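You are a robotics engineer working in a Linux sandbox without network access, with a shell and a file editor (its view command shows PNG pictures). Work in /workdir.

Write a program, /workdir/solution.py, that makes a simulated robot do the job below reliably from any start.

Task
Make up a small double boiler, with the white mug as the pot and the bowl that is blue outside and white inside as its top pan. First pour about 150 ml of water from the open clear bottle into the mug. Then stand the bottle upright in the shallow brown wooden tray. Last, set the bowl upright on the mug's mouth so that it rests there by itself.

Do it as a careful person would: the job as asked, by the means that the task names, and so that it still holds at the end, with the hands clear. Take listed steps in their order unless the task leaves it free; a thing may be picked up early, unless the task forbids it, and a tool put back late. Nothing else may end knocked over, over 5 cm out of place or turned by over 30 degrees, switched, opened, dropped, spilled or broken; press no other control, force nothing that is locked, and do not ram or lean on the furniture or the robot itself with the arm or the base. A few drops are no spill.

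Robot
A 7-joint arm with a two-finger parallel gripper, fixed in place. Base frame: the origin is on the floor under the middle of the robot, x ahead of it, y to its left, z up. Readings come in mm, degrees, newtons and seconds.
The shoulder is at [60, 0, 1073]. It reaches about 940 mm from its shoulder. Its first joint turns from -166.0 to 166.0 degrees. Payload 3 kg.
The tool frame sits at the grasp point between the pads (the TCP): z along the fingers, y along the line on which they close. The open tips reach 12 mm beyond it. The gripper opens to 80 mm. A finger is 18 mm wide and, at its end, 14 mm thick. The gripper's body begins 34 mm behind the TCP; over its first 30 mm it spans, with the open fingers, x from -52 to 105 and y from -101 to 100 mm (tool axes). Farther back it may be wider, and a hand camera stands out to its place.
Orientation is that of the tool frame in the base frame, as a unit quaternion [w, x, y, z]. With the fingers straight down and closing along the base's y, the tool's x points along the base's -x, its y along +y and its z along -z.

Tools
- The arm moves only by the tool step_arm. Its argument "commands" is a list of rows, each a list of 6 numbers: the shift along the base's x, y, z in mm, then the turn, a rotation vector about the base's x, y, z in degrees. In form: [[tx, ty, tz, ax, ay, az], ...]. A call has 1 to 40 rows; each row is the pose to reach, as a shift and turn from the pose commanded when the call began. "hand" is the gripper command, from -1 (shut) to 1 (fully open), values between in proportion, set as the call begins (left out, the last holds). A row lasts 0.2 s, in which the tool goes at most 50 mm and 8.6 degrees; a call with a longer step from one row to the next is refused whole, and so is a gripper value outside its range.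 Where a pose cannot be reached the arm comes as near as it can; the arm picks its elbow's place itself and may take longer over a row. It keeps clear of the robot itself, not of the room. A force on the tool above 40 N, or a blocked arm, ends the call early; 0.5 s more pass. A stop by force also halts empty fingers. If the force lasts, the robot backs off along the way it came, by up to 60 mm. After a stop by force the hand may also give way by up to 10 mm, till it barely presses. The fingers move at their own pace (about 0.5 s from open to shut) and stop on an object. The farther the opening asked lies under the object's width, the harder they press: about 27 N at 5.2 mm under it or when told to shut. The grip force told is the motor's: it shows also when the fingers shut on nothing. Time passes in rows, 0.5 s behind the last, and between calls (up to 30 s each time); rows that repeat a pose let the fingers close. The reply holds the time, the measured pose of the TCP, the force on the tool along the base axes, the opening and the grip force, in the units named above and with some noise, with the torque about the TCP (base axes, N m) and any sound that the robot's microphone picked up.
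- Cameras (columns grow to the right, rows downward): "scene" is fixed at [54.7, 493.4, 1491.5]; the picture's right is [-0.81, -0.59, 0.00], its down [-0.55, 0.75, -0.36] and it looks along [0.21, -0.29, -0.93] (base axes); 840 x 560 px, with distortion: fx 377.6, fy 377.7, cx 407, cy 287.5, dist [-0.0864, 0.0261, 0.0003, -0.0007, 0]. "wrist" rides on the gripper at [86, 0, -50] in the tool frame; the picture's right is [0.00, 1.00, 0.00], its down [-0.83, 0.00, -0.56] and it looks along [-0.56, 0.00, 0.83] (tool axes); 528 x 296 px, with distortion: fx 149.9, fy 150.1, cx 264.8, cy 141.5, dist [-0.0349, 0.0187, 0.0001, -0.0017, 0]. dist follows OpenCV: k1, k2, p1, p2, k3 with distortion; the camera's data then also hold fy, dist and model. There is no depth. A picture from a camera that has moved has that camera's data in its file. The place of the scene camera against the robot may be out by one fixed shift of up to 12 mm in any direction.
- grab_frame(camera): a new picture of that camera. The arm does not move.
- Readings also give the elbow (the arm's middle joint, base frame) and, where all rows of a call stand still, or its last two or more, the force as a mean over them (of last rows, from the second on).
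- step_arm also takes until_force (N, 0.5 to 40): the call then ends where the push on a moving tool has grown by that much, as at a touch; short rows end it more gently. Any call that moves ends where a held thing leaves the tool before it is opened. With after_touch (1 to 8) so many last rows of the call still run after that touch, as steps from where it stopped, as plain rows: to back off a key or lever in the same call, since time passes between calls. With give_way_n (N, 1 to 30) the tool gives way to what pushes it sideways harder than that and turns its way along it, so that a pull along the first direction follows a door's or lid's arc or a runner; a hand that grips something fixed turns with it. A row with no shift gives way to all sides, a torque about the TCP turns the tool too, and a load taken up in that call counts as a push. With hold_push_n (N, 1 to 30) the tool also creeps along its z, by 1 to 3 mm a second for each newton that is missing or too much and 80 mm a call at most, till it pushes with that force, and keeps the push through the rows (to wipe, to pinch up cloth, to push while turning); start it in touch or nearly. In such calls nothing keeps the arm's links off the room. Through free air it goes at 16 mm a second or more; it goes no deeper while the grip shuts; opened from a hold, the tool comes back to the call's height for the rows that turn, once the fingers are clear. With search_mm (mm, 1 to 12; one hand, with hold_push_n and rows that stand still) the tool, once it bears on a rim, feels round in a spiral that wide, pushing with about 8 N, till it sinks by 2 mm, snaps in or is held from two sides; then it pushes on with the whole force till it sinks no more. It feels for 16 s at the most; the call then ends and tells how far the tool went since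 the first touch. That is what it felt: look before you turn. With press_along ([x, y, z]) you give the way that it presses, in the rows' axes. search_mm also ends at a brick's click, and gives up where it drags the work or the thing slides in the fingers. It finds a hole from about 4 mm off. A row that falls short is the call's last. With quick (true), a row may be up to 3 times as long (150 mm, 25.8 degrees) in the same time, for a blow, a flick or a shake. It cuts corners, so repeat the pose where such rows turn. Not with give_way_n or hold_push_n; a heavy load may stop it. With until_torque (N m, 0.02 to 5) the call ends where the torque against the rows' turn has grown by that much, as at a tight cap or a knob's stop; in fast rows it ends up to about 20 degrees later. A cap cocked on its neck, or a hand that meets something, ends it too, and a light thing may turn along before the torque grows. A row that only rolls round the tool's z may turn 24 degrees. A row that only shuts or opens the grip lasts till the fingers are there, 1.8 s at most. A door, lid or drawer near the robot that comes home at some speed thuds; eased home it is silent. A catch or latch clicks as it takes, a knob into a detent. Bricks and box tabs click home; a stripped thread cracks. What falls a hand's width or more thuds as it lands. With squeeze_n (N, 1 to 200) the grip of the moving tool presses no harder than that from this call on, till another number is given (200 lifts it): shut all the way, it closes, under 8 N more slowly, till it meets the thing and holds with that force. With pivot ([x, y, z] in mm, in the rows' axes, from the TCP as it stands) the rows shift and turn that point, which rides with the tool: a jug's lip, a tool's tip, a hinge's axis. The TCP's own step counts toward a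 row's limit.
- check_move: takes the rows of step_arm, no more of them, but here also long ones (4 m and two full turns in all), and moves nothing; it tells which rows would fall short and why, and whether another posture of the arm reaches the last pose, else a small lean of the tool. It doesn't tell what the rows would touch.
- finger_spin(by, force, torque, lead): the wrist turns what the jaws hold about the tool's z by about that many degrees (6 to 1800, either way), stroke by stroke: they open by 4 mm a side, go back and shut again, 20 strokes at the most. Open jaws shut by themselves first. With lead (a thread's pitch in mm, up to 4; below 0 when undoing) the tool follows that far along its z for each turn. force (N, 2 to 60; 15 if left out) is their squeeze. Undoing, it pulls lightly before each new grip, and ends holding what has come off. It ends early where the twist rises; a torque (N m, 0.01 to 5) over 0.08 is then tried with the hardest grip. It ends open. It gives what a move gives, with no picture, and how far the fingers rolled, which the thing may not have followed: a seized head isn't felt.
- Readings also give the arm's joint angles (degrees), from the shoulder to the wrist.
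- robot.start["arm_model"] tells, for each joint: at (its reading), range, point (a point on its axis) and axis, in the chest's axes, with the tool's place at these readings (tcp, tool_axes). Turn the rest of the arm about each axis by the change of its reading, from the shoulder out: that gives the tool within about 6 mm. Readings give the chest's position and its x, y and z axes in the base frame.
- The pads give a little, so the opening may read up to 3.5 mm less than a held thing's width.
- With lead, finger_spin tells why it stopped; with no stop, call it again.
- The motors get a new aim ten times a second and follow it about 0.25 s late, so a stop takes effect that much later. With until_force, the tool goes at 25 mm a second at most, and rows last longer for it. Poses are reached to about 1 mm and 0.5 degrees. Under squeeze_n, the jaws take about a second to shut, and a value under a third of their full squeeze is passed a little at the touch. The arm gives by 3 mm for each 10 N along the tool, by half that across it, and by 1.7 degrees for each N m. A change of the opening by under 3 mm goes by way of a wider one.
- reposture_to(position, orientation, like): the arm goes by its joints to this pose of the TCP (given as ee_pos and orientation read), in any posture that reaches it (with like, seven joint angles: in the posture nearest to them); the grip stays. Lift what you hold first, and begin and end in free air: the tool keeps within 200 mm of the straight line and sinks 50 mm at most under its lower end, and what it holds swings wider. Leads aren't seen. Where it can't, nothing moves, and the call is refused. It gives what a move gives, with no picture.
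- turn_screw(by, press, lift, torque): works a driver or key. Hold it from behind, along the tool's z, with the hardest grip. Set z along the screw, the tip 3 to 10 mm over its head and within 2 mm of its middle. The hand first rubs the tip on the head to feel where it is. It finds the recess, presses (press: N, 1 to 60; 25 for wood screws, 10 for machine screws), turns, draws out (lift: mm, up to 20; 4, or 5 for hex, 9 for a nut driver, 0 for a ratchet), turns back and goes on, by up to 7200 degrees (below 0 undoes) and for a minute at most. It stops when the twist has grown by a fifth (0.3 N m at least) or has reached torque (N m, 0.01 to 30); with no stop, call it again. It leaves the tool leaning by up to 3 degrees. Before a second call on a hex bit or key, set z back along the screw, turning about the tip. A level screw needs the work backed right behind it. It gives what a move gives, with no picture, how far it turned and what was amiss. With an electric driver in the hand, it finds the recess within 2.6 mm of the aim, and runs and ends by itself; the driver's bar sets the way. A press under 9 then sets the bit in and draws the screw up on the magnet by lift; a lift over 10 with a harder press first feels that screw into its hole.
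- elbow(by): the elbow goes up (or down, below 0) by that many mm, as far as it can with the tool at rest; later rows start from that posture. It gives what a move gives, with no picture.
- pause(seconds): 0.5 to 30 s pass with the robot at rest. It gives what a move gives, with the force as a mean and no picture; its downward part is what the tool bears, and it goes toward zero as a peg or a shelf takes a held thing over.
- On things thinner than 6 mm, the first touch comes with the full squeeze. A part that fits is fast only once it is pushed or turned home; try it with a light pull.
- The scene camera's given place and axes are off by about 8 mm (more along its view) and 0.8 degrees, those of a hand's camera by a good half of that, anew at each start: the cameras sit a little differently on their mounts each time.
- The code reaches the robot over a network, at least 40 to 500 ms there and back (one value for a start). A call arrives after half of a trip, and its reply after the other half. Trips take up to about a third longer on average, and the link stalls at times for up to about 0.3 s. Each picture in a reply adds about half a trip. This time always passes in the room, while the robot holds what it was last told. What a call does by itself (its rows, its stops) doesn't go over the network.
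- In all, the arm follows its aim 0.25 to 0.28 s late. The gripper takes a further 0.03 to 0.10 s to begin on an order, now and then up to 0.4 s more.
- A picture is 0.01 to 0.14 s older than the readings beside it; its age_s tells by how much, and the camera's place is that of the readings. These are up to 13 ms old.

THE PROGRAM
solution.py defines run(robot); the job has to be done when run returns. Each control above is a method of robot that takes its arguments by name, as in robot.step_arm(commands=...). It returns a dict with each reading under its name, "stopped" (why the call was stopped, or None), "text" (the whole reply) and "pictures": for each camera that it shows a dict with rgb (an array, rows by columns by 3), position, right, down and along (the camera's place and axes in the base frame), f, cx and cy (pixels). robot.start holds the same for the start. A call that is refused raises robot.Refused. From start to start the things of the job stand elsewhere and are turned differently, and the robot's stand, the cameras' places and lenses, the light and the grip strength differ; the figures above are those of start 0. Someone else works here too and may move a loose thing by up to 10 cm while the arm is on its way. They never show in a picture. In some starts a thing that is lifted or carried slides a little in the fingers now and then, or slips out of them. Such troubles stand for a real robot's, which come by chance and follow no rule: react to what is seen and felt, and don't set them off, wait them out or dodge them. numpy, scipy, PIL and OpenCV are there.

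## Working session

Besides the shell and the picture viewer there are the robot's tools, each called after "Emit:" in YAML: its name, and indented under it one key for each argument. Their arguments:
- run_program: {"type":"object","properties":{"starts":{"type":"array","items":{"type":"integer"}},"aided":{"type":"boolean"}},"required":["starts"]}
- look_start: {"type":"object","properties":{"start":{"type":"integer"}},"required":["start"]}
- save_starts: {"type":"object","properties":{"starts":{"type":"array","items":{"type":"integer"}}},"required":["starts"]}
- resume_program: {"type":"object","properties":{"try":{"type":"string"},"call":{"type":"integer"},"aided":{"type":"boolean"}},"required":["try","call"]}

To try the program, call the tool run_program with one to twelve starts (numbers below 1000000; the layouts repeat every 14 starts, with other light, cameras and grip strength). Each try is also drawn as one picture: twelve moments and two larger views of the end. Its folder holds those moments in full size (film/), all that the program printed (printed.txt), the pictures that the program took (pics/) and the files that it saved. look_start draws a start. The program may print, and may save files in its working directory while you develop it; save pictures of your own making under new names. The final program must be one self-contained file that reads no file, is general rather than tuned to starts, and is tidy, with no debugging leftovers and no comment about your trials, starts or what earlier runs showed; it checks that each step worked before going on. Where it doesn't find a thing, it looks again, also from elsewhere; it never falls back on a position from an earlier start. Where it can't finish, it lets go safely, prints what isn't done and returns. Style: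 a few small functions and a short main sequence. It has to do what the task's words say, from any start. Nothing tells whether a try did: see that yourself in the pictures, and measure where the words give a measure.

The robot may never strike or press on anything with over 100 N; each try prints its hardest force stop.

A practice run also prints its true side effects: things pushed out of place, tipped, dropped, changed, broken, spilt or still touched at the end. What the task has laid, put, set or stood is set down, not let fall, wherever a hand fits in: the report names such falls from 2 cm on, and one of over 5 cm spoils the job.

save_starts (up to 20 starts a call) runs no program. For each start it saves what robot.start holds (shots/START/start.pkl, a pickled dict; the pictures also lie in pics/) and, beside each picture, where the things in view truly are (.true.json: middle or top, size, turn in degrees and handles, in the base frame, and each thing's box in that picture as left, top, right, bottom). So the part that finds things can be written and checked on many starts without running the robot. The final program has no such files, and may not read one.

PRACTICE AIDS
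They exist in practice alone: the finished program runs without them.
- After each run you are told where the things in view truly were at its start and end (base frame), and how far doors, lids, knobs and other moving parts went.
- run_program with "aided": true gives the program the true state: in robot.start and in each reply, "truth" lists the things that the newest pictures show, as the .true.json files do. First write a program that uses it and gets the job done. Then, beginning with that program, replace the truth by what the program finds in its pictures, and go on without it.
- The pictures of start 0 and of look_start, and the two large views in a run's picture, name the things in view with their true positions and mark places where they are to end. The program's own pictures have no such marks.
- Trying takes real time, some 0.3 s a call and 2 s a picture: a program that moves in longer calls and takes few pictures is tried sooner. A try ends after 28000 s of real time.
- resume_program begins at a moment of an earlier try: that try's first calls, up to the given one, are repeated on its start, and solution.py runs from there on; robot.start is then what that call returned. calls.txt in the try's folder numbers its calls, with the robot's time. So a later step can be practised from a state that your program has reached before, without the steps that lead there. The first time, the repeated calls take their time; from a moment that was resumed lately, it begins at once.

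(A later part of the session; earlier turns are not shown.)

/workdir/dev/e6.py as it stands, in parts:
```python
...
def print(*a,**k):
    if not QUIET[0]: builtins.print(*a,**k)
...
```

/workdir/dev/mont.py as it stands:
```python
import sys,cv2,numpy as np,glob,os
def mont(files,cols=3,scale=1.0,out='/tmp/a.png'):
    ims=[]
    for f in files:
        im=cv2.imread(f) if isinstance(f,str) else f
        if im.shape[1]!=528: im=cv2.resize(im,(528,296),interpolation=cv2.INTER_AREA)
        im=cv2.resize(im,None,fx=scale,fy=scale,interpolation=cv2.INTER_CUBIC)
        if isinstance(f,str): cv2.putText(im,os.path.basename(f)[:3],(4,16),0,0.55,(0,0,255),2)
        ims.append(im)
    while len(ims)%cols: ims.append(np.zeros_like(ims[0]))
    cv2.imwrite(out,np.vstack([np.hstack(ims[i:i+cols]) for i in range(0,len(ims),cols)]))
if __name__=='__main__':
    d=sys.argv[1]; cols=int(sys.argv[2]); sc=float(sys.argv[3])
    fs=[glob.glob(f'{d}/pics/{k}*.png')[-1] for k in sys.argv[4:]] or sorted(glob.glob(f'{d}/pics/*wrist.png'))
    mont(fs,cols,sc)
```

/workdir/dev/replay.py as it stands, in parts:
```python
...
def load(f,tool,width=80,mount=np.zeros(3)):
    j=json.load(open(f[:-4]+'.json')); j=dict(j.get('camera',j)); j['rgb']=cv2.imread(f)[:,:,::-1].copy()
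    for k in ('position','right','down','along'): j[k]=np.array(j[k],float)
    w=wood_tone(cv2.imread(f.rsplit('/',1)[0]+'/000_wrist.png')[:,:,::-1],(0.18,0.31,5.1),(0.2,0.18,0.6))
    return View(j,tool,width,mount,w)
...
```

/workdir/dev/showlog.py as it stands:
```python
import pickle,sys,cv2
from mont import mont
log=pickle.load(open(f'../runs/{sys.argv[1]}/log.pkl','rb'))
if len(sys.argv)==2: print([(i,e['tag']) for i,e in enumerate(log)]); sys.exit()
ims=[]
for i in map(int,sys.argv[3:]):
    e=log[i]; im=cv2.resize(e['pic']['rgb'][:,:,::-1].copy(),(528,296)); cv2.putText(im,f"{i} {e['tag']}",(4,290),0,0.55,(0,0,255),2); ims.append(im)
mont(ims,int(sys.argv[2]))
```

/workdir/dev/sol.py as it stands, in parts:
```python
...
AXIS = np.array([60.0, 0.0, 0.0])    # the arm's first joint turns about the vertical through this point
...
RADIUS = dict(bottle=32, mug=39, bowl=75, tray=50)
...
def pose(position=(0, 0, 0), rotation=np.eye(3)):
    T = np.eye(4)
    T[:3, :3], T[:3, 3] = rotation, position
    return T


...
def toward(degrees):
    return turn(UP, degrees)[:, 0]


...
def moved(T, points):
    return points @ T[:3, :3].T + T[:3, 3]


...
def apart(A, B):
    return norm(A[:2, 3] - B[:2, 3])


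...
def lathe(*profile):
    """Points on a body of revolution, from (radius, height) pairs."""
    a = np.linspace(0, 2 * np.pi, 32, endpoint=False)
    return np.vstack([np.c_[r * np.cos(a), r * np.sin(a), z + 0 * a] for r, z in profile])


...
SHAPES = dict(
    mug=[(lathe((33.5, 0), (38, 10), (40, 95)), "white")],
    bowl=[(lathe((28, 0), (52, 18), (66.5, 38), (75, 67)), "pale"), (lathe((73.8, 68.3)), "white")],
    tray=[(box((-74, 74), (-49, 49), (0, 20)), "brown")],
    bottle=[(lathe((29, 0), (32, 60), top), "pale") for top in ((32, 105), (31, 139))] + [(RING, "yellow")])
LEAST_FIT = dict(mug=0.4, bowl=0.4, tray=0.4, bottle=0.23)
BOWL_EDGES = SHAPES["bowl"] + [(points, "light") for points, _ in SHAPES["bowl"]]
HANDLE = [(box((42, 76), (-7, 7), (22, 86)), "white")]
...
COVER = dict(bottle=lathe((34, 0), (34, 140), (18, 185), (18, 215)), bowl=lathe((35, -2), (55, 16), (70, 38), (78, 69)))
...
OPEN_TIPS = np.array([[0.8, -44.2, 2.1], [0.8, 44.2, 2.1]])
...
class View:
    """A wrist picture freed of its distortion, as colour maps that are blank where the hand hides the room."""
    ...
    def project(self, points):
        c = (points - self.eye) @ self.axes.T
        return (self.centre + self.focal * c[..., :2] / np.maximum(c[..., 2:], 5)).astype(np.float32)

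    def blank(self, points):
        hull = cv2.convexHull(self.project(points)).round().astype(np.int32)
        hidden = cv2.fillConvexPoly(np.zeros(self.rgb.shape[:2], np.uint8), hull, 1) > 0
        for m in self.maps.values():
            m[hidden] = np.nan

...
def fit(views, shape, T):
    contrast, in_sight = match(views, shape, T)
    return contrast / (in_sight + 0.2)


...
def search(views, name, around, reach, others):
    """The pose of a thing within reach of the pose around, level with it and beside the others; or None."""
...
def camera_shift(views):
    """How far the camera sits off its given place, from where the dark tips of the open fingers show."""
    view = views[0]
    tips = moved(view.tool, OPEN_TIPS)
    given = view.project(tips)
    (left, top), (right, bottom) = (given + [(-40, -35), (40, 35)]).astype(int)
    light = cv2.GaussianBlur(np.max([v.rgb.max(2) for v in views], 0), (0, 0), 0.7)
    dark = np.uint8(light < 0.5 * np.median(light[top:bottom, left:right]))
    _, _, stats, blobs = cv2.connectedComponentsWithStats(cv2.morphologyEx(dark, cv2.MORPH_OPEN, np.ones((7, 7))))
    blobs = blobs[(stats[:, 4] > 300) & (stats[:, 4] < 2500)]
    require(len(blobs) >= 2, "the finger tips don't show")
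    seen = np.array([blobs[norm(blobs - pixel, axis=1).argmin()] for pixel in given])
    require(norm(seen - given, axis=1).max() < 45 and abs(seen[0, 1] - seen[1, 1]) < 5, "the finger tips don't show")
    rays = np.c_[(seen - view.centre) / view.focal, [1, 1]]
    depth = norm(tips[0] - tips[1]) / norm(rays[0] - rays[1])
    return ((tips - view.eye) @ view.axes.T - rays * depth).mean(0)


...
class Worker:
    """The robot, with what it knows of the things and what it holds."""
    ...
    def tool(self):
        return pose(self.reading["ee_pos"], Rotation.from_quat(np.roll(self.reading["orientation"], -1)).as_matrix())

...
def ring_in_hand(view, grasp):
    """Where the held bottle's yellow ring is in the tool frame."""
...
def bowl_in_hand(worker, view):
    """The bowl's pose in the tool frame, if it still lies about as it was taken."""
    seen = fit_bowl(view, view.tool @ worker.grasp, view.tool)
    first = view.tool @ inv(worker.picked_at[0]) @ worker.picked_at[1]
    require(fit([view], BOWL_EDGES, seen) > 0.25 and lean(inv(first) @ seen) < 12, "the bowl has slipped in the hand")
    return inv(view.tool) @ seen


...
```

```bash
cd /workdir/dev; python - <<'E'
import glob,re,collections,numpy as np
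F=collections.defaultdict(list)
for d in sorted(glob.glob('../runs/028*')):
    t=open(d+'/printed.txt').read()
    print(d[-9:],re.findall(r'^(?:Poured|pour_water|stand_bottle|seat_bowl|survey|Stopped).*',t,re.M), [l.strip() for l in t.split('\n') if 'None' in l])
    for m in re.finditer(r'\[(\d+)\] (mug|bowl|tray|bottle) \[.*?fit ([\d.]+) err \[(.*?)\]',t):
        i=int(m[1]); k={4:'s1',11:'s2',18:'s3'}.get(i,'close'); F[m[2],k].append((float(m[3]),np.hypot(*map(float,m[4].split()))))
    for m in re.finditer(r'bowl fit ([\d.]+)',t): F['bowlfit',''].append((float(m[1]),0))
for k in sorted(F): a=np.array(F[k]); print(k,len(a),'fit min/med',a[:,0].min(),np.median(a[:,0]),'err max',a[:,1].max().round(1))
E
cat mock.py | sed -n 30,80p; cat mock2.py
```

```text
start2007 ['Poured 151 ml.'] []
start2031 ["survey: the finger tips don't show", 'Poured 143 ml.'] []
start2039 ['Poured 141 ml.'] []
start2046 ['Poured 158 ml.'] []
start2052 ["survey: the bottle wasn't found", 'Poured 145 ml.'] ['[18] bottle None']
start2060 ['Poured 144 ml.'] []
start2085 ['Poured 148 ml.', "seat_bowl: the mug isn't where it was"] ['[40] mug None']
start2087 ['Poured 162 ml.'] []
start2096 ["survey: the tray wasn't found", 'Poured 147 ml.'] ['[18] tray None']
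start2127 ['Poured 154 ml.'] []
start2139 ['Poured 148 ml.'] []
_start909 ['Poured 135 ml.'] []
('bottle', 'close') 51 fit min/med 0.27 0.46 err max 9.1
('bottle', 's1') 12 fit min/med 0.27 0.39 err max 10.7
('bottle', 's2') 12 fit min/med 0.28 0.39 err max 12.4
('bottle', 's3') 10 fit min/med 0.29 0.355 err max 7.3
('bowl', 'close') 42 fit min/med 0.54 0.68 err max 8.5
('bowl', 's1') 12 fit min/med 0.53 0.6 err max 10.9
('bowl', 's2') 12 fit min/med 0.48 0.565 err max 12.3
('bowl', 's3') 11 fit min/med 0.55 0.61 err max 9.3
('bowlfit', '') 66 fit min/med 0.3 0.435 err max 0.0
('mug', 'close') 77 fit min/med 0.43 0.58 err max 6.7
('mug', 's1') 12 fit min/med 0.55 0.61 err max 7.3
('mug', 's2') 12 fit min/med 0.47 0.605 err max 7.6
('mug', 's3') 11 fit min/med 0.48 0.57 err max 6.9
('tray', 'close') 27 fit min/med 0.45 0.56 err max 7.3
('tray', 's1') 12 fit min/med 0.57 0.6 err max 8.2
('tray', 's2') 12 fit min/med 0.57 0.6 err max 8.5
('tray', 's3') 10 fit min/med 0.45 0.56 err max 8.5
                s.minz=min(s.minz,(moved(G,HAND_BALLS[:,:3])[:,2]-HAND_BALLS[:,3]).min()) if lean(G@s.w.grasp)>30 else s.minz
            if until_force and s.w.held:
                z=(G@s.w.grasp)[2,3]
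                if z<(745 if s.w.held=='bottle' else 835): return s.rd('as much as was asked')
        return s.rd()
    def reposture_to(s,position,orientation,like):
        G=pose(position,Rotation.from_quat(np.roll(orientation,-1)).as_matrix()); s.q=np.array([like],float)
        for _ in range(8): s.q,e=s.P.follow(s.q,G[None])
        assert e[0]<1
        return s.rd()
    def pause(s,seconds): s.t+=seconds; return s.rd()
class V:
    def __init__(s,T): s.tool=T; s.eye=moved(T,np.array([86,0,-50.]))
Worker.look=lambda s: V(s.tool)
Worker.spot=lambda s,n,v: 0
Worker.check_grasp=lambda s,v: None
sol.ring_in_hand=lambda v,g: moved(g,RING_HEIGHT*UP)
sol.fit_bowl=lambda v,g,p,n=[0]: (n.__setitem__(0,n[0]+1), tilted(g,22,[10*(n[0]%2),0,0]))[1]
sol.mouth_shows=lambda v,g: True
sol.fit=lambda *a: 1
_c=Planner.costs
def c(self,*a):
    x=_c(self,*a); print(f' {x.min():.0f}/{np.isfinite(x).sum()}',end=''); return x
Planner.costs=c
_p=Worker.plan
def p(self,*a,**k):
    o=_p(self,*a,**k); print('',o,end=' |'); return o
Worker.plan=p
if __name__=='__main__':
  for i in map(int,sys.argv[1:] or range(14)):
    r=R(i); w=Worker(r); r.w=w; w.things=layout(i); t0=time.time(); print('\n',i,end=': ')
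    try:
        r.cur='bottle'; pour_water(w); stand_bottle(w); r.cur='bowl'; r.poured=0; seat_bowl(w)
    except Trouble as e: print('TROUBLE',e)
    print('   minz',round(r.minz-740),'t',round(r.t),'cpu',round(time.time()-t0,1))
# inject a mishap at every look; see that let_go gets back
import mock, sys
from mock import *
Planner.costs=mock._c; Worker.plan=mock._p
import io,contextlib
for i in map(int,sys.argv[1:]):
    out=[]
    for n in (6,8,10,12,13,18,19,20,21):
        r=R(i); w=Worker(r); r.w=w; w.things=layout(i); cnt=[0]
        def look(s):
            cnt[0]+=1
            if cnt[0]==n: raise Trouble('injected')
            return V(s.tool)
        Worker.look=look
        try:
            with contextlib.redirect_stdout(io.StringIO()):
                r.cur='bottle'; pour_water(w); stand_bottle(w); r.cur='bowl'; r.poured=0; seat_bowl(w)
            break
        except Trouble as e:
            if str(e)!='injected': out.append((n,'FIRST',str(e)))
            held=w.held
            if n in (1,2,3,4,5): continue
            try: w.let_go()
            except Trouble as e: out.append((n,held,str(e)))
    print(i,out,flush=True)
```

```bash
cd /workdir/dev; head -12 ../runs/028_start2031/printed.txt | cut -c1-120; grep -B8 -A3 "mug None" ../runs/028_start2085/printed.txt | cut -c1-140; cat > t_tips.py <<'E'
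import sys,glob,pickle,numpy as np,sol
from sol import *
np.set_printoptions(precision=1,suppress=True,linewidth=200)
for d in sorted(glob.glob('../runs/028*')):
    L=pickle.load(open(d+'/log.pkl','rb')); out=[]
    for a,b in ((0,5),(5,12),(12,19)):
        views=[View(l['pic'],l['tool'],l['width'],np.zeros(3),l['wood']) for l in L[a:b]]
        try: out.append(camera_shift(views))
        except Trouble: out.append('X')
    print(d[-9:],*out)
E
python t_tips.py; python showlog.py 028_start2031 3 0 1 2 3 4 5 6 7 8 9 10 11; cp /tmp/a.png /tmp/b.png;  python showlog.py 028_start2085 2 39 40 46 47
```

```text
  [4] mug [590.5  89.3 740. ] yaw -50 fit 0.58 err [ 3.  -2.3]
  [4] bowl [780. 180. 740.] yaw 0 fit 0.59 err [ 2. -4.]
  [4] tray [299.5 347.5 740. ] yaw -2 fit 0.60 err [ 4.5 -1.5]
  [4] bottle [ 783.5 -171.6  740. ] yaw 0 fit 0.40 err [ 3.5 -3.6]
  [11] mug [591.   89.8 740. ] yaw -50 fit 0.59 err [ 3.6 -1.8]
  [11] bowl [778.5 178.2 740. ] yaw 0 fit 0.57 err [ 0.5 -5.8]
  [11] tray [300.3 347.  740. ] yaw -3 fit 0.60 err [ 5.3 -2. ]
  [11] bottle [ 783.  -170.9  740. ] yaw 0 fit 0.38 err [ 3.  -2.9]
survey: the finger tips don't show
  weigh 1 0.04 
  [23] mug [589.6  89.2 740. ] yaw -50 fit 0.58 err [ 2.2 -2.4]
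  [23] bowl [780.4 180.3 740. ] yaw 0 fit 0.60 err [ 2.4 -3.7]
  [38] in hand [ -1.  -60.8  33.5] lean 0.9 width 11.3 err [-0.7 -0.7  0.2] true 1
  plan cost 18 of 13
  option 240 t 333.6
      [39] bowl fit 0.44 foot [395.6 531.2 895.1] lean 0.4 true [397.0, 531.0, 929.0] 0
  [39] in hand [ -1.6 -62.1  34.8] lean 0.4 width 11.2 err [-1.4  0.   0.1] true 0
  [39] mug [400.8 527.7 740. ] yaw 0 fit 0.50 err [ 0.6 -2.3]
      [40] bowl fit 0.45 foot [399.6 527.  864.1] lean 0.1 true [401.0, 527.0, 898.0] 1
  [40] in hand [ -1.5 -61.8  34.8] lean 0.1 width 11.3 err [-1.4  0.   0.1] true 1
  [40] mug None
seat_bowl: the mug isn't where it was
  weigh 1 3.05 
  plan cost 655 of 4
start2007 [-1.5  0.1  5.3] [-0.3 -0.   5.3] [-1.2  0.2  5.8]
start2031 [2.7 1.3 5.6] [1.7 1.3 6.3] X
start2039 [ 5.   0.3 -2.4] [ 4.5 -0.2 -2.8] [ 4.6  0.7 -3.2]
start2046 [ 3.5 -0.2  2.7] [ 2.9 -0.5  2.6] [ 3.6 -0.1  2.9]
start2052 [-1.  -0.3  4.7] [-1.3  0.9  4.7] [-1.  -0.1  4.8]
start2060 [-1.   1.5 11.1] [-0.5  1.5 11.3] [-1.4  1.2 11.1]
start2085 [-2.6  4.6  6.6] [-3.4  4.3  6.7] [-1.9  4.9  6.1]
start2087 [0.4 0.4 1.5] [-0.5 -0.2  1. ] [0.3 0.9 1.7]
start2096 [ 0.1 -0.   7.1] [0.2 0.3 6.1] [0.4 1.1 6.8]
start2127 [0.3 2.4 1.7] [0.  2.8 2.1] [0.7 2.4 1.3]
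start2139 [ 1.5 -1.8  7.5] [ 1.3 -0.9  8. ] [ 1.4 -1.1  7.3]
_start909 [ 0.  -3.2 -1.2] [-0.3 -3.2 -1.3] [ 0.7 -3.2 -1. ]
```

View /tmp/a.png

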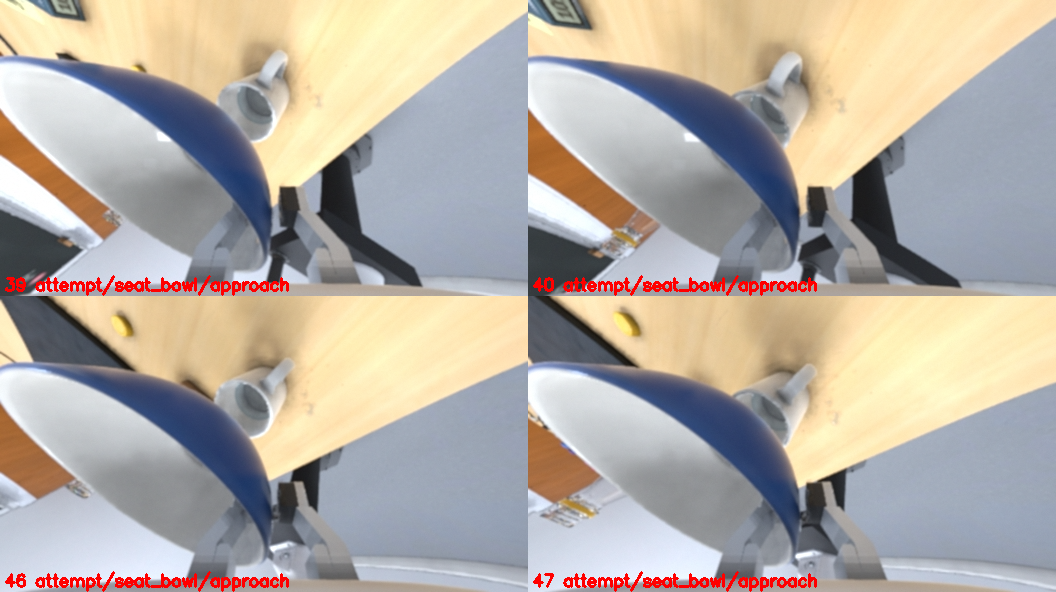

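```bash
cd /workdir/dev; cat > t_tips2.py <<'E'
import sys,glob,pickle,numpy as np,sol,cv2
from sol import *
np.set_printoptions(precision=1,suppress=True,linewidth=200)
ims=[]
for run,a,b in (('028_start2031',12,19),('028_start2031',0,5),('028_start2060',0,5),('028_start2085',12,19)):
    L=pickle.load(open(f'../runs/{run}/log.pkl','rb'))
    views=[View(l['pic'],l['tool'],l['width'],np.zeros(3),l['wood']) for l in L[a:b]]
    view=views[0]; tips=moved(view.tool,OPEN_TIPS); given=view.project(tips)
    (left, top), (right, bottom) = (given + [(-40, -35), (40, 35)]).astype(int)
    light = cv2.GaussianBlur(np.max([v.rgb.max(2) for v in views], 0), (0, 0), 0.7)
    med=np.median(light[top:bottom, left:right]); dark = np.uint8(light < 0.5 * med)
    op=cv2.morphologyEx(dark, cv2.MORPH_OPEN, np.ones((7, 7)))
    _, _, stats, blobs = cv2.connectedComponentsWithStats(op); print(med,given.ravel(),[(s[4],*b.round()) for s,b in zip(stats.tolist(),blobs) if 100<s[4]<5000])
    ims.append(cv2.resize(np.hstack([light[150:300,130:420],op[150:300,130:420]*255]),None,fx=1.8,fy=1.8))
cv2.imwrite('/tmp/a.png',np.vstack(ims))
E
python t_tips2.py; cat > t_fp2.py <<'E'
import sys,glob,pickle,numpy as np,sol
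from sol import *
from multiprocessing import Pool
def one(f):
    L=pickle.load(open(f,'rb')); out=[]
    for k in LEAST_FIT: LEAST_FIT[k]=-1
    for i,l in enumerate(L):
        if l['held'] and l['tag'].endswith('approach') and 'stand_bottle' not in l['tag']:
            v=View(l['pic'],l['tool'],l['width'],l['mount'],l['wood']); v.blank(moved(v.tool@l['grasp'],COVER[l['held']]))
            th=l['things']; o={k:T for k,T in th.items() if k not in ('mug',l['held'])}
            T=search([v],'mug',th['mug'],130,o); a=fit([v],SHAPES['mug'],T)
            v.blank(moved(T,lathe((48,-3),(48,100)))); v.blank(moved(T,HANDLE[0][0]))
            F=search([v],'mug',th['mug'],130,o); out.append((l['held']=='bowl',a,fit([v],SHAPES['mug'],F)))
    return out
if __name__=='__main__':
    A=np.array(sum(Pool(2).map(one,sorted(glob.glob('../runs/028*/log.pkl'))),[]))
    for h in (0,1): B=A[A[:,0]==h]; print(h,len(B),np.sort(B[:,1])[:5].round(2),np.sort(B[:,2])[-8:].round(2))
E
python t_fp2.py
```

```text
177.0 [204.  218.3 348.2 217.9] [(791, np.float64(348.0), np.float64(218.0)), (1013, np.float64(195.0), np.float64(223.0))]
186.0 [203.9 219.2 348.6 219.2] [(956, np.float64(349.0), np.float64(221.0)), (896, np.float64(195.0), np.float64(221.0))]
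164.0 [202.8 217.9 347.2 218. ] [(1128, np.float64(195.0), np.float64(224.0)), (1108, np.float64(359.0), np.float64(224.0))]
238.0 [203.6 219.2 349.1 219.2] [(920, np.float64(202.0), np.float64(216.0)), (870, np.float64(358.0), np.float64(215.0))]
0 24 [0.52 0.52 0.52 0.54 0.54] [0.03 0.04 0.05 0.06 0.06 0.06 0.07 0.07]
1 26 [0.38 0.43 0.45 0.45 0.47] [0.03 0.04 0.05 0.07 0.11 0.14 0.14 0.19]
```

View /tmp/a.png

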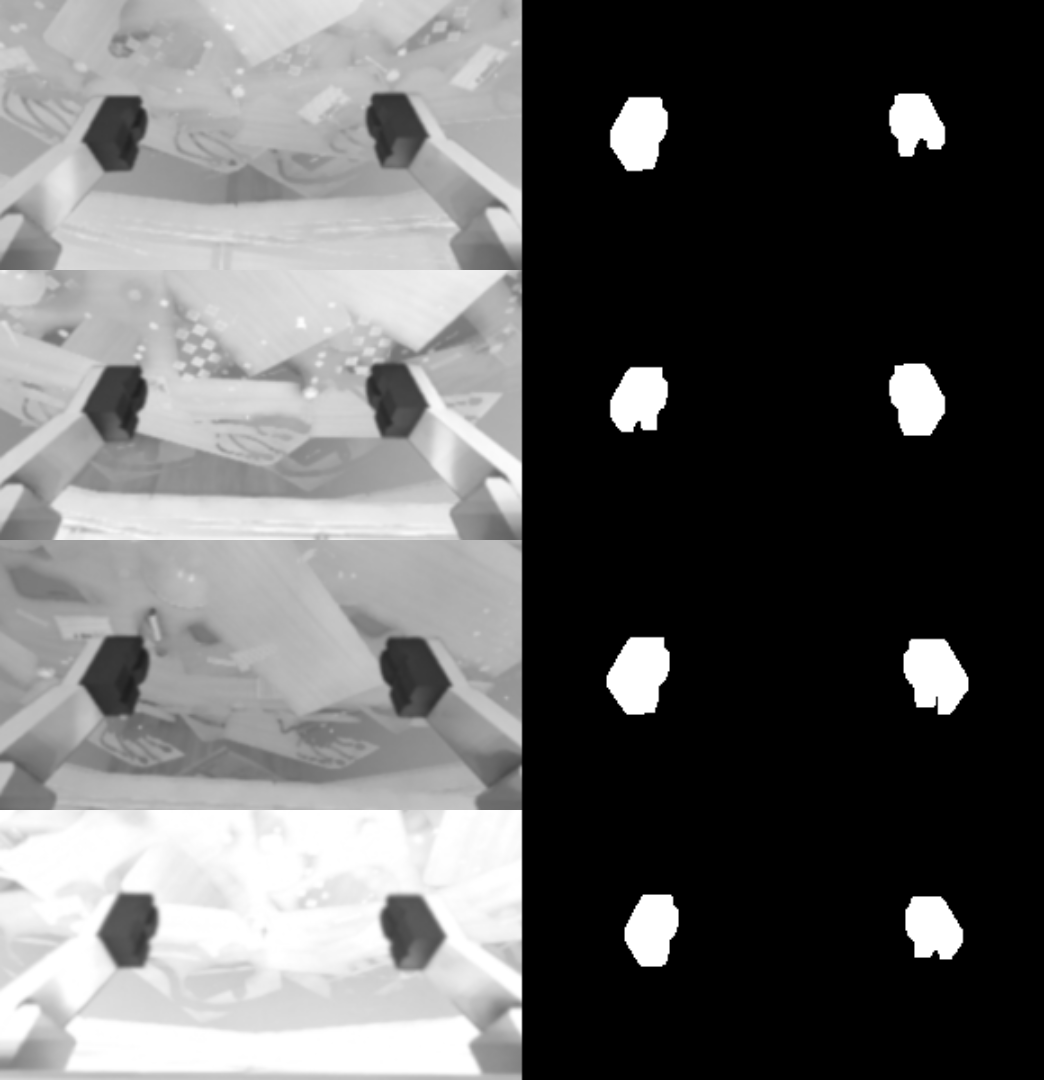

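```bash
cd /workdir/dev; cat > t_tips3.py <<'E'
import sys,glob,pickle,numpy as np,sol,cv2
from sol import *
np.set_printoptions(precision=2,suppress=True,linewidth=200)
def shift(views,mode):
    view = views[0]; tips = moved(view.tool, OPEN_TIPS); given = view.project(tips)
    (left, top), (right, bottom) = (given + [(-40, -35), (40, 35)]).astype(int)
    st=np.sort([v.rgb.max(2) for v in views],0)
    light = cv2.GaussianBlur(st[-2 if 'second' in mode else -1], (0, 0), 0.7)
    dark = np.uint8(light < 0.5 * np.median(light[top:bottom, left:right]))
    op=cv2.morphologyEx(dark, cv2.MORPH_OPEN, np.ones((7, 7)))
    cs=cv2.findContours(op,cv2.RETR_LIST,cv2.CHAIN_APPROX_NONE)[0]
    ms=[cv2.moments(cv2.convexHull(c) if 'hull' in mode else c) for c in cs]
    blobs=np.array([(m['m10']/m['m00'],m['m01']/m['m00']) for m in ms if 300<m['m00']<2500])
    seen = np.array([blobs[norm(blobs - pixel, axis=1).argmin()] for pixel in given])
    rays = np.c_[(seen - view.centre) / view.focal, [1, 1]]
    depth = norm(tips[0] - tips[1]) / norm(rays[0] - rays[1])
    return np.r_[((tips - view.eye) @ view.axes.T - rays * depth).mean(0),seen[0,1]-seen[1,1]]
modes=['plain','hull','second','second hull']; R={m:[] for m in modes}
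for d in sorted(glob.glob('../runs/028*')):
    L=pickle.load(open(d+'/log.pkl','rb'))
    V=[[View(l['pic'],l['tool'],l['width'],np.zeros(3),l['wood']) for l in L[a:b]] for a,b in ((0,5),(5,12),(12,19))]
    for m in modes: R[m].append([shift(v,m) for v in V])
for m in modes:
    A=np.array(R[m]); dev=A-A.mean(1,keepdims=True); print(m,'sd',dev.std((0,1)),'max',abs(dev).max((0,1)),'mean',A.mean((0,1)),'row max',abs(A[...,3]).max())
E
python t_tips3.py
```

```text
plain sd [0.35 0.31 0.27 0.92] max [0.73 0.75 0.55 3.33] mean [0.58 0.55 4.18 0.81] row max 5.418817307487274
hull sd [0.35 0.31 0.27 0.69] max [0.73 0.79 0.53 2.4 ] mean [0.58 0.39 3.99 0.72] row max 4.414335188139631
second sd [0.35 0.3  0.27 0.1 ] max [0.79 0.79 0.56 0.26] mean [0.57 0.35 4.13 0.32] row max 2.3816721231634688
second hull sd [0.36 0.3  0.28 0.14] max [0.79 0.82 0.55 0.29] mean [0.58 0.22 3.92 0.34] row max 2.501081597913611
```

```bash
cd /workdir/dev; python - <<'E'
s=open('sol.py').read()
def rep(a,b):
    global s
    assert s.count(a)==1,a
    s=s.replace(a,b)
rep('''    light = cv2.GaussianBlur(np.max([v.rgb.max(2) for v in views], 0), (0, 0), 0.7)
''','''    light = cv2.GaussianBlur(np.sort([v.rgb.max(2) for v in views], 0)[-2], (0, 0), 0.7)      # the lightest may glint
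''')
rep('seen[1, 1]) < 5','seen[1, 1]) < 8')
rep('dict(mug=0.4,','dict(mug=0.3,')
rep('BOWL_EDGES, seen) > 0.25','BOWL_EDGES, seen) > 0.2')
open('sol.py','w').write(s)
m=open('mock.py').read()
m=m.replace("Worker.spot=lambda s,n,v: 0","Worker.spot=lambda s,n,v: True")
open('mock.py','w').write(m)
E
awk 'length>120' sol.py | wc -l; python mock.py 2>&1 | grep -c Poured; cat > t_ring.py <<'E'
import sys,glob,pickle,numpy as np,sol
from sol import *
_fit=sol.fit; F=[]
def f(*a): F.append(_fit(*a)); return 1
sol.fit=f
for d in sorted(glob.glob('../runs/028*')):
    L=pickle.load(open(d+'/log.pkl','rb')); F.clear()
    for l in L:
        if l['held']=='bottle': ring_in_hand(View(l['pic'],l['tool'],l['width'],l['mount'],l['wood']),l['grasp'])
    print(d[-9:],np.round(F,2))
E
python t_ring.py; python replay.py 019_start909 019_start1212 019_start1010 019_start101; grep -h "mouth wood" ../runs/028*/printed.txt | sort | awk '{print $3,$5}' | sort | uniq -c | tail -8
```

```text
0
14
start2007 [0.46 0.45 0.43 0.43 0.44 0.42 0.38 0.37 0.42]
start2031 [0.46 0.46 0.43 0.42 0.41 0.4  0.39 0.46 0.39]
start2039 [0.46 0.45 0.42 0.44 0.42 0.43 0.48 0.44 0.45]
start2046 [0.46 0.44 0.43 0.41 0.42 0.42 0.41 0.43 0.45]
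start2052 [0.43 0.43 0.45 0.45 0.46 0.46 0.43 0.47 0.44]
start2060 [0.44 0.43 0.42 0.43 0.43 0.4  0.4  0.41 0.47]
start2085 [0.46 0.46 0.43 0.42 0.41 0.38 0.41 0.45 0.48]
start2087 [0.46 0.46 0.42 0.42 0.32 0.42 0.41 0.46 0.47]
start2096 [0.47 0.46 0.44 0.44 0.41 0.42 0.39 0.44 0.44]
start2127 [0.47 0.47 0.43 0.43 0.44 0.42 0.43 0.46 0.48]
start2139 [0.47 0.47 0.42 0.41 0.43 0.42 0.44 0.47 0.46]
_start909 [0.47 0.47 0.43 0.43 0.42 0.42 0.43 0.46 0.49]
019_start909 [ 0.4 -3.5 -0.9] mug [401. 529.] 0.63 bowl [470. 726.] 0.60 tray [224. 604.] 0.65 bottle [678. 448.] 0.42
019_start1212 [-2.9  1.9  7.9] mug [302. 527.] 0.55 bowl [370. 720.] 0.57 tray [163. 450.] 0.58 bottle [300. 404.] 0.27
019_start1010 [ 1.5 -1.   5.8] mug [411. 341.] 0.58 bowl [600. 433.] 0.65 tray [317. 493.] 0.64 bottle [705.  97.] 0.30
019_start101 [ 2.6 -1.8 13.2] mug [403. 581.] 0.65 bowl [473. 779.] 0.61 tray [ 52. 536.] 0.61 bottle [547. 505.] 0.42
      1 0.00 0.84
      1 0.00 0.85
      1 0.00 0.87
      2 0.00 0.90
      2 0.00 0.91
      2 0.00 0.92
      1 0.00 0.97
     12 0.00 1.00
```

```bash
cd /workdir/dev; cat > e9.py <<'E'

_ap=Worker.approach; _seen=set()
def _a(self,name,options,route,looks,passing=()):
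    key=(name,self.held)
    if key not in _seen:
        _seen.add(key); rng=np.random.default_rng(int(self.reading['time']*10)); T=self.things[name]
        for _ in range(200):
            S=pose(rng.uniform(60,100)*toward(rng.uniform(0,360)))@T
            if all(apart(S,O)>RADIUS[k]+RADIUS[name]+50 for k,O in self.things.items() if k not in (name,self.held)) and apart(S,pose(AXIS))<820: break
        self.things[name]=S; print('SHIFT',key,(S-T)[:2,3])
    return _ap(self,name,options,route,looks,passing)
Worker.approach=_a
E
cat sol.py wrap.py e9.py > ../solution.py
```

```text
(no output)
```

Emit:
run_program:
  starts: [2001,2002,2003,2004,2005,2006]
  aided: true

```text
start 2001: the program ran to its end; ended at 442 s after 148 calls; force stops 0; side effects: none; picture: runs/029_start2001/film.png
truly, at the start (base frame, mm): water bottle middle [679.0, 452.0, 846.0], turned -79.0 degrees; mug middle [418.0, 530.0, 787.0], turned 0.0 degrees; piece tray top [224.0, 602.0, 745.0], turned -174.0 degrees; bowl middle [470.0, 730.0, 774.0], turned 0.0 degrees
truly, at the end (base frame, mm): water bottle middle [224.0, 602.0, 851.0], turned -92.0 degrees; mug middle [418.0, 530.0, 787.0], turned 0.0 degrees; bowl middle [400.0, 530.0, 867.0], turned -18.0 degrees
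truly, parts that move: kitchen scale tare button slides from 0 (shut) to 2 (open) mm: -0 at the start, -0 to -0 on the way, -0 at the end; work light switch turns from -10 (shut) to 10 (open) degrees: 10 at the start, 10 to 10 on the way, 10 at the end; top desk pedestal drawer slides from 0 (shut) to 455 (open) mm: 0 at the start, 0 to 0 on the way, 0 at the end; clock start key slides from 0 (shut) to 2 (open) mm: -0 at the start, -0 to -0 on the way, -0 at the end; clock minutes key slides from 0 (shut) to 2 (open) mm: -0 at the start, -0 to -0 on the way, -0 at the end; clock clear key slides from 0 (shut) to 2 (open) mm: -0 at the start, -0 to -0 on the way, -0 at the end; clock rocker turns from -6 (shut) to 6 (open) degrees: 6 at the start, 6 to 6 on the way, 6 at the end; clock battery lid turns from 0 (shut) to 110 (open) degrees: -0 at the start, -0 to -0 on the way, -0 at the end
-1.1  1.1]
  weigh 2 3.33 
      [42] bowl fit 0.39 foot [469.2 733.7 879.8] lean 0.2 true [470.0, 733.0, 914.0] 0
  [42] in hand [ -1.8 -61.1  36.9] lean 0.2 width 10.4 err [-0.9  0.6 -0.2] true 0
  plan cost 18 of 13
  option 255 t 407.2
      [43] bowl fit 0.38 foot [401.5 530.2 894.6] lean 0.1 true [401.0, 529.0, 929.0] 0
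  [43] in hand [ -0.2 -60.9  37.1] lean 0.1 width 10.4 err [ 0.5  1.1 -0.4] true 0
  [43] mug [399.7 531.1 740. ] yaw 0 fit 0.57 err [-0.5  1.1]
      [44] bowl fit 0.37 foot [400.8 531.6 866.5] lean 0.1 true [401.0, 531.0, 901.0] 0
  [44] in hand [ -0.5 -60.8  37.1] lean 0.1 width 10.4 err [-0.3  0.6 -0.5] true 0
  [44] mug [400.6 530.4 740. ] yaw 0 fit 0.51 err [0.4 0.4]
  touch at 7.5 over goal
      [45] bowl fit 0.48 foot [400.1 531.3 833.9] lean 0.7 true [400.0, 530.0, 867.0] 1
The double boiler is made up.
FINAL {'bottle': ([224.0, 602.0, 851.0], 0), 'mug': ([418.0, 530.0, 787.0], 0), 'tray': ([224.0, 602.0, 751.0], 0), 'bowl': ([400.0, 530.0, 867.0], 1)}

start 2002: the program ran to its end; ended at 333 s after 113 calls; force stops 0; side effects: none; picture: runs/029_start2002/film.png
truly, at the start (base frame, mm): water bottle middle [611.0, 469.0, 846.0], turned -28.0 degrees; mug middle [368.0, 480.0, 787.0], turned 0.0 degrees; piece tray top [190.0, 454.0, 745.0], turned -124.0 degrees; bowl middle [420.0, 680.0, 774.0], turned 0.0 degrees; chess rook middle [-148.0, 704.0, 795.0], turned -1.0 degrees; chess pawn middle [-179.0, 704.0, 793.0], turned -8.0 degrees; chess knight middle [-147.0, 732.0, 798.0], turned 30.0 degrees; chess pawn middle [-179.0, 728.0, 793.0], turned -50.0 degrees; chess bishop middle [-150.0, 757.0, 798.0], turned 86.0 degrees; chess pawn middle [-179.0, 756.0, 793.0], turned 55.0 degrees; chess king middle [-149.0, 785.0, 803.0], turned 42.0 degrees; piece tray middle [190.0, 454.0, 751.0], turned -124.0 degrees; chess pawn middle [-320.0, 701.0, 793.0], turned 38.0 degrees
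truly, at the end (base frame, mm): water bottle middle [193.0, 456.0, 851.0], turned -175.0 degrees; bowl middle [349.0, 479.0, 867.0], turned -66.0 degrees; piece tray middle [190.0, 454.0, 751.0], turned -124.0 degrees; lid middle [230.0, 750.0, 746.0], turned 0.0 degrees
truly, parts that move: kitchen scale tare button slides from 0 (shut) to 2 (open) mm: -0 at the start, -0 to -0 on the way, -0 at the end; work light switch turns from -10 (shut) to 10 (open) degrees: 10 at the start, 10 to 10 on the way, 10 at the end; clock rocker turns from -6 (shut) to 6 (open) degrees: 6 at the start, 6 to 6 on the way, 6 at the end; clock battery lid turns from 0 (shut) to 110 (open) degrees: -0 at the start, -0 to -0 on the way, -0 at the end; clock clear key slides from 0 (shut) to 2 (open) mm: -0 at the start, -0 to -0 on the way, -0 at the end; clock minutes key slides from 0 (shut) to 2 (open) mm: -0 at the start, -0 to -0 on the way, -0 at the end; clock start key slides from 0 (shut) to 2 (open) mm: -0 at the start, -0 to -0 on the way, -0 at the end
 lean 0.5 width 10.3 err [ 1.5 -0.5 -0.3] true 0
  [29] mug [351.8 481.  740. ] yaw 0 fit 0.62 err [1.6 1. ]
  plan cost 10 of 13
  option 45 t 284.5
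      [30] bowl fit 0.32 foot [352.  480.6 894.8] lean 0.9 true [350.0, 481.0, 929.0] 0
  [30] in hand [  0.9 -60.3  35.7] lean 0.9 width 10.3 err [ 1.5 -0.7 -0.2] true 0
  [30] mug [349.8 480.5 740. ] yaw 20 fit 0.63 err [-0.4  0.5]
      [31] bowl fit 0.31 foot [350.2 482.2 865.3] lean 0.4 true [349.0, 482.0, 899.0] 1
  [31] in hand [  1.  -59.4  35.7] lean 0.4 width 10.3 err [ 1.3 -0.1  0.3] true 1
  [31] mug [349. 481. 740.] yaw 20 fit 0.58 err [-1.2  1. ]
  touch at 10.2 over goal
      [32] bowl fit 0.39 foot [347.2 481.1 834.2] lean 9.5 true [352.0, 480.0, 867.0] 9
      [33] bowl fit 0.40 foot [350.2 479.9 834.3] lean 0.4 true [349.0, 479.0, 867.0] 1
The double boiler is made up.
FINAL {'bottle': ([193.0, 456.0, 851.0], 0), 'mug': ([367.0, 479.0, 787.0], 0), 'tray': ([190.0, 454.0, 751.0], 0), 'bowl': ([349.0, 479.0, 867.0], 1)}

start 2003: the program ran to its end; ended at 322 s after 110 calls; force stops 0; side effects: none; picture: runs/029_start2003/film.png
truly, at the start (base frame, mm): water bottle middle [780.0, -168.0, 846.0], turned -175.0 degrees; mug middle [600.0, 79.0, 787.0], turned -45.0 degrees; piece tray top [295.0, 349.0, 745.0], turned 177.0 degrees; bowl middle [778.0, 184.0, 774.0], turned -45.0 degrees; piece tray middle [295.0, 349.0, 751.0], turned 177.0 degrees; chess rook middle [394.0, 603.0, 795.0], turned -46.0 degrees; chess knight middle [414.0, 622.0, 798.0], turned -15.0 degrees; chess pawn middle [371.0, 625.0, 793.0], turned -53.0 degrees; chess pawn middle [389.0, 641.0, 793.0], turned -95.0 degrees; chess bishop middle [430.0, 641.0, 798.0], turned 41.0 degrees; chess king middle [450.0, 660.0, 803.0], turned -3.0 degrees; chess pawn middle [408.0, 662.0, 793.0], turned 10.0 degrees
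truly, at the end (base frame, mm): water bottle middle [295.0, 350.0, 851.0], turned 75.0 degrees; mug middle [600.0, 79.0, 787.0], turned -45.0 degrees; piece tray top [295.0, 349.0, 745.0], turned 177.0 degrees; bowl middle [587.0, 92.0, 867.0], turned -80.0 degrees; lid middle [693.0, 368.0, 746.0], turned -45.0 degrees
truly, parts that move: kitchen scale tare button slides from 0 (shut) to 2 (open) mm: -0 at the start, -0 to -0 on the way, -0 at the end; work light switch turns from -10 (shut) to 10 (open) degrees: 10 at the start, 10 to 10 on the way, 10 at the end; top desk pedestal drawer slides from 0 (shut) to 455 (open) mm: 0 at the start, 0 to 0 on the way, 0 at the end; clock start key slides from 0 (shut) to 2 (open) mm: -0 at the start, -0 to -0 on the way, -0 at the end; clock minutes key slides from 0 (shut) to 2 (open) mm: -0 at the start, -0 to -0 on the way, -0 at the end; clock clear key slides from 0 (shut) to 2 (open) mm: -0 at the start, -0 to -0 on the way, -0 at the end; clock rocker turns from -6 (shut) to 6 (open) degrees: 6 at the start, 6 to 6 on the way, 6 at the end; clock battery lid turns from 0 (shut) to 110 (open) degrees: -0 at the start, -0 to -0 on the way, -0 at the end
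.4  77.7 894.8] lean 0.3 true [523.0, 79.0, 929.0] 1
  [30] in hand [ -0.5 -61.2  36.5] lean 0.3 width 11.3 err [ 1.5 -1.1 -0.2] true 1
  [30] mug [587.1  91.2 740. ] yaw -0 fit 0.61 err [-0.3 -0.4]
  plan cost 8 of 20
  option 75 t 294.3
      [31] bowl fit 0.30 foot [587.5  91.5 894.5] lean 0.3 true [586.0, 92.0, 929.0] 1
  [31] in hand [ -0.4 -61.1  36.3] lean 0.3 width 11.3 err [ 1.5 -0.3 -0.5] true 1
  [31] mug [587.8  91.3 740. ] yaw -100 fit 0.60 err [ 0.4 -0.3]
      [32] bowl fit 0.31 foot [587.8  92.3 864.8] lean 0.3 true [586.0, 92.0, 899.0] 0
  [32] in hand [ -0.4 -60.7  36.2] lean 0.3 width 11.3 err [ 1.8  0.2 -0.2] true 0
  [32] mug [588.   91.5 740. ] yaw -0 fit 0.55 err [ 0.6 -0. ]
  touch at 8.1 over goal
      [33] bowl fit 0.40 foot [587.7  90.4 833.1] lean 1.1 true [587.0, 92.0, 867.0] 0
The double boiler is made up.
FINAL {'bottle': ([295.0, 350.0, 851.0], 0), 'mug': ([600.0, 79.0, 787.0], 0), 'tray': ([295.0, 349.0, 751.0], 0), 'bowl': ([587.0, 92.0, 867.0], 0)}

start 2004: the program ran to its end; ended at 340 s after 115 calls; force stops 0; side effects: none; picture: runs/029_start2004/film.png
truly, at the start (base frame, mm): water bottle middle [706.0, 94.0, 846.0], turned -95.0 degrees; mug middle [423.0, 327.0, 787.0], turned -45.0 degrees; piece tray top [317.0, 491.0, 745.0], turned -7.0 degrees; bowl middle [601.0, 432.0, 774.0], turned -45.0 degrees
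truly, at the end (base frame, mm): water bottle middle [317.0, 495.0, 851.0], turned 140.0 degrees; mug middle [421.0, 328.0, 787.0], turned -47.0 degrees; bowl middle [409.0, 341.0, 867.0], turned -13.0 degrees
truly, parts that move: kitchen scale tare button slides from 0 (shut) to 2 (open) mm: -0 at the start, -0 to -0 on the way, -0 at the end; work light switch turns from -10 (shut) to 10 (open) degrees: 10 at the start, 10 to 10 on the way, 10 at the end; clock rocker turns from -6 (shut) to 6 (open) degrees: 6 at the start, 6 to 6 on the way, 6 at the end; clock start key slides from 0 (shut) to 2 (open) mm: -0 at the start, -0 to -0 on the way, -0 at the end; clock minutes key slides from 0 (shut) to 2 (open) mm: -0 at the start, -0 to -0 on the way, -0 at the end; clock clear key slides from 0 (shut) to 2 (open) mm: -0 at the start, -0 to -0 on the way, -0 at the end; clock battery lid turns from 0 (shut) to 110 (open) degrees: -0 at the start, -0 to -0 on the way, -0 at the end
4. ] lean 0.5 width 11.2 err [1.  2.8 0.4] true 0
  [29] mug [409.1 338.9 740. ] yaw -50 fit 0.59 err [-1.3 -0.7]
  plan cost 9 of 18
  option 285 t 290.8
      [30] bowl fit 0.37 foot [410.1 338.4 894.5] lean 0.2 true [408.0, 335.0, 928.0] 0
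  [30] in hand [-3.  60.4 34.1] lean 0.2 width 11.2 err [2.  3.3 0.5] true 0
  [30] mug [410.  340.2 740. ] yaw -50 fit 0.54 err [-0.4  0.6]
      [31] bowl fit 0.39 foot [408.9 340.8 866. ] lean 0.2 true [407.0, 338.0, 900.0] 0
  [31] in hand [-3.  60.8 34.7] lean 0.2 width 11.2 err [1.8 2.7 0. ] true 0
  [31] mug [410.7 338.6 740. ] yaw -50 fit 0.48 err [ 0.3 -1. ]
  touch at 10.5 over goal
      [32] bowl fit 0.49 foot [409.6 338.2 834. ] lean 10.4 true [410.0, 342.0, 867.0] 10
      [33] bowl fit 0.49 foot [409.4 342.4 834. ] lean 1.3 true [409.0, 341.0, 867.0] 1
The double boiler is made up.
FINAL {'bottle': ([317.0, 495.0, 851.0], 0), 'mug': ([421.0, 328.0, 787.0], 0), 'tray': ([317.0, 491.0, 751.0], 0), 'bowl': ([409.0, 341.0, 867.0], 1)}

start 2005: the program ran to its end; ended at 326 s after 119 calls; force stops 0; side effects: none; picture: runs/029_start2005/film.png
truly, at the start (base frame, mm): water bottle middle [546.0, 507.0, 846.0], turned 10.0 degrees; mug middle [418.0, 580.0, 787.0], turned 0.0 degrees; piece tray top [48.0, 534.0, 745.0], turned 86.0 degrees; bowl middle [470.0, 780.0, 774.0], turned 0.0 degrees
truly, at the end (base frame, mm): water bottle middle [43.0, 535.0, 851.0], turned 55.0 degrees; piece tray top [48.0, 534.0, 745.0], turned 86.0 degrees; bowl middle [401.0, 580.0, 867.0], turned -47.0 degrees; lid middle [280.0, 850.0, 746.0], turned 0.0 degrees
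truly, parts that move: kitchen scale tare button slides from 0 (shut) to 2 (open) mm: -0 at the start, -0 to -0 on the way, -0 at the end; work light switch turns from -10 (shut) to 10 (open) degrees: 10 at the start, 10 to 10 on the way, 10 at the end; clock start key slides from 0 (shut) to 2 (open) mm: -0 at the start, -0 to -0 on the way, -0 at the end; clock minutes key slides from 0 (shut) to 2 (open) mm: -0 at the start, -0 to -0 on the way, -0 at the end; clock clear key slides from 0 (shut) to 2 (open) mm: -0 at the start, -0 to -0 on the way, -0 at the end; clock rocker turns from -6 (shut) to 6 (open) degrees: 6 at the start, 6 to 6 on the way, 6 at the end; clock battery lid turns from 0 (shut) to 110 (open) degrees: -0 at the start, -0 to -0 on the way, -0 at the end
an 0.4 width 10.2 err [ 0.3  0.8 -0.5] true 1
  [29] mug [400.3 580.8 740. ] yaw 0 fit 0.64 err [0.1 0.8]
  plan cost 8 of 16
  option 105 t 281.8
      [30] bowl fit 0.41 foot [401.1 581.1 895.7] lean 0.2 true [400.0, 580.0, 930.0] 0
  [30] in hand [ -3.3 -61.   35.5] lean 0.2 width 10.3 err [ 1.   1.1 -0.3] true 0
  [30] mug [399.9 579.5 740. ] yaw 80 fit 0.63 err [-0.3 -0.5]
      [31] bowl fit 0.40 foot [400.7 579.6 865.4] lean 0.1 true [399.0, 578.0, 900.0] 0
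  [31] in hand [ -4.2 -61.5  35.7] lean 0.1 width 10.3 err [ 1.8  1.6 -0.6] true 0
  [31] mug [399.7 579.9 740. ] yaw 80 fit 0.58 err [-0.5 -0.1]
  touch at 10.0 over goal
      [32] bowl fit 0.49 foot [397.1 578.5 833.6] lean 10.5 true [402.0, 581.0, 867.0] 10
      [33] bowl fit 0.50 foot [400.1 580.4 834.2] lean 0.5 true [401.0, 580.0, 867.0] 1
The double boiler is made up.
FINAL {'bottle': ([43.0, 535.0, 851.0], 0), 'mug': ([419.0, 580.0, 787.0], 0), 'tray': ([48.0, 534.0, 751.0], 0), 'bowl': ([401.0, 580.0, 867.0], 1)}

start 2006: the program ran to its end; ended at 438 s after 159 calls; force stops 0; side effects: none; picture: runs/029_start2006/film.png
truly, at the start (base frame, mm): water bottle middle [753.0, 454.0, 846.0], turned 157.0 degrees; mug middle [418.0, 530.0, 787.0], turned 0.0 degrees; piece tray top [193.0, 469.0, 745.0], turned -6.0 degrees; bowl middle [470.0, 730.0, 774.0], turned 0.0 degrees; piece tray middle [193.0, 469.0, 751.0], turned -6.0 degrees
truly, at the end (base frame, mm): water bottle middle [188.0, 471.0, 851.0], turned -166.0 degrees; mug middle [419.0, 529.0, 787.0], turned -1.0 degrees; bowl middle [401.0, 529.0, 867.0], turned -56.0 degrees; piece tray middle [193.0, 469.0, 751.0], turned -6.0 degrees; lid middle [280.0, 800.0, 746.0], turned 0.0 degrees
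truly, parts that move: kitchen scale tare button slides from 0 (shut) to 2 (open) mm: -0 at the start, -0 to -0 on the way, -0 at the end; work light switch turns from -10 (shut) to 10 (open) degrees: 10 at the start, 10 to 10 on the way, 10 at the end; top desk pedestal drawer slides from 0 (shut) to 455 (open) mm: 0 at the start, 0 to 0 on the way, 0 at the end; clock rocker turns from -6 (shut) to 6 (open) degrees: 6 at the start, 6 to 6 on the way, 6 at the end; clock battery lid turns from 0 (shut) to 110 (open) degrees: -0 at the start, -0 to -0 on the way, -0 at the end; clock start key slides from 0 (shut) to 2 (open) mm: -0 at the start, -0 to -0 on the way, -0 at the end; clock minutes key slides from 0 (shut) to 2 (open) mm: -0 at the start, -0 to -0 on the way, -0 at the end; clock clear key slides from 0 (shut) to 2 (open) mm: -0 at the start, -0 to -0 on the way, -0 at the end
.5 width 10.8 err [-0.3  0.7 -0.5] true 1
  [42] mug [398.6 527.4 740. ] yaw 0 fit 0.66 err [-1.6 -2.6]
  plan cost 8 of 14
  option 75 t 389.7
      [43] bowl fit 0.30 foot [399.1 527.6 894.7] lean 0.1 true [399.0, 527.0, 929.0] 1
  [43] in hand [  1.2 -61.3  38.1] lean 0.1 width 10.8 err [ 0.1  0.6 -0.3] true 1
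  [43] mug [397.  528.2 740. ] yaw -50 fit 0.60 err [-3.2 -1.8]
      [44] bowl fit 0.30 foot [396.8 528.3 865.8] lean 0.8 true [397.0, 527.0, 900.0] 1
  [44] in hand [  1.7 -61.5  37.9] lean 0.8 width 10.8 err [-0.5  0.9 -0.2] true 1
  [44] mug [397.2 528.9 740. ] yaw 60 fit 0.55 err [-3.  -1.1]
  touch at 10.3 over goal
      [45] bowl fit 0.44 foot [396.2 526.8 833.8] lean 10.4 true [402.0, 531.0, 867.0] 10
      [46] bowl fit 0.41 foot [399.7 528.1 833.3] lean 0.6 true [401.0, 529.0, 867.0] 2
The double boiler is made up.
FINAL {'bottle': ([188.0, 471.0, 851.0], 0), 'mug': ([419.0, 529.0, 787.0], 0), 'tray': ([193.0, 469.0, 751.0], 0), 'bowl': ([401.0, 529.0, 867.0], 2)}
```

```bash
cd /workdir; for d in runs/029*; do echo "$d: $(grep -E '^(Poured|pour_water|stand_bottle|seat_bowl|survey|Stopped)' $d/printed.txt | tr '\n' '|') shifts $(grep -c SHIFT $d/printed.txt)"; done; cd dev; cp sol.py sol_v6.py; python - <<'E'
import ast,re
s=open('sol.py').read(); t=ast.parse(s)
names=[n.name for n in ast.walk(t) if isinstance(n,(ast.FunctionDef,ast.ClassDef))]+[x.id for n in t.body if isinstance(n,ast.Assign) for x in n.targets if isinstance(x,ast.Name)]
print('unused:',[n for n in names if len(re.findall(r'\b'+n+r'\b',s))<2], 'truth' in s, 'open(' in s, len(s.split('\n')))
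E
cp sol.py ../solution.py
```

```text
runs/029_start2001: Poured 143 ml.|seat_bowl: the mug isn't where it was| shifts 5
runs/029_start2002: Poured 148 ml.| shifts 5
runs/029_start2003: Poured 169 ml.| shifts 5
runs/029_start2004: Poured 150 ml.| shifts 5
runs/029_start2005: Poured 163 ml.| shifts 5
runs/029_start2006: pour_water: the bottle has slipped in the hand|Poured 151 ml.|stand_bottle: the tray isn't where it was| shifts 5
unused: ['run'] False False 761
```

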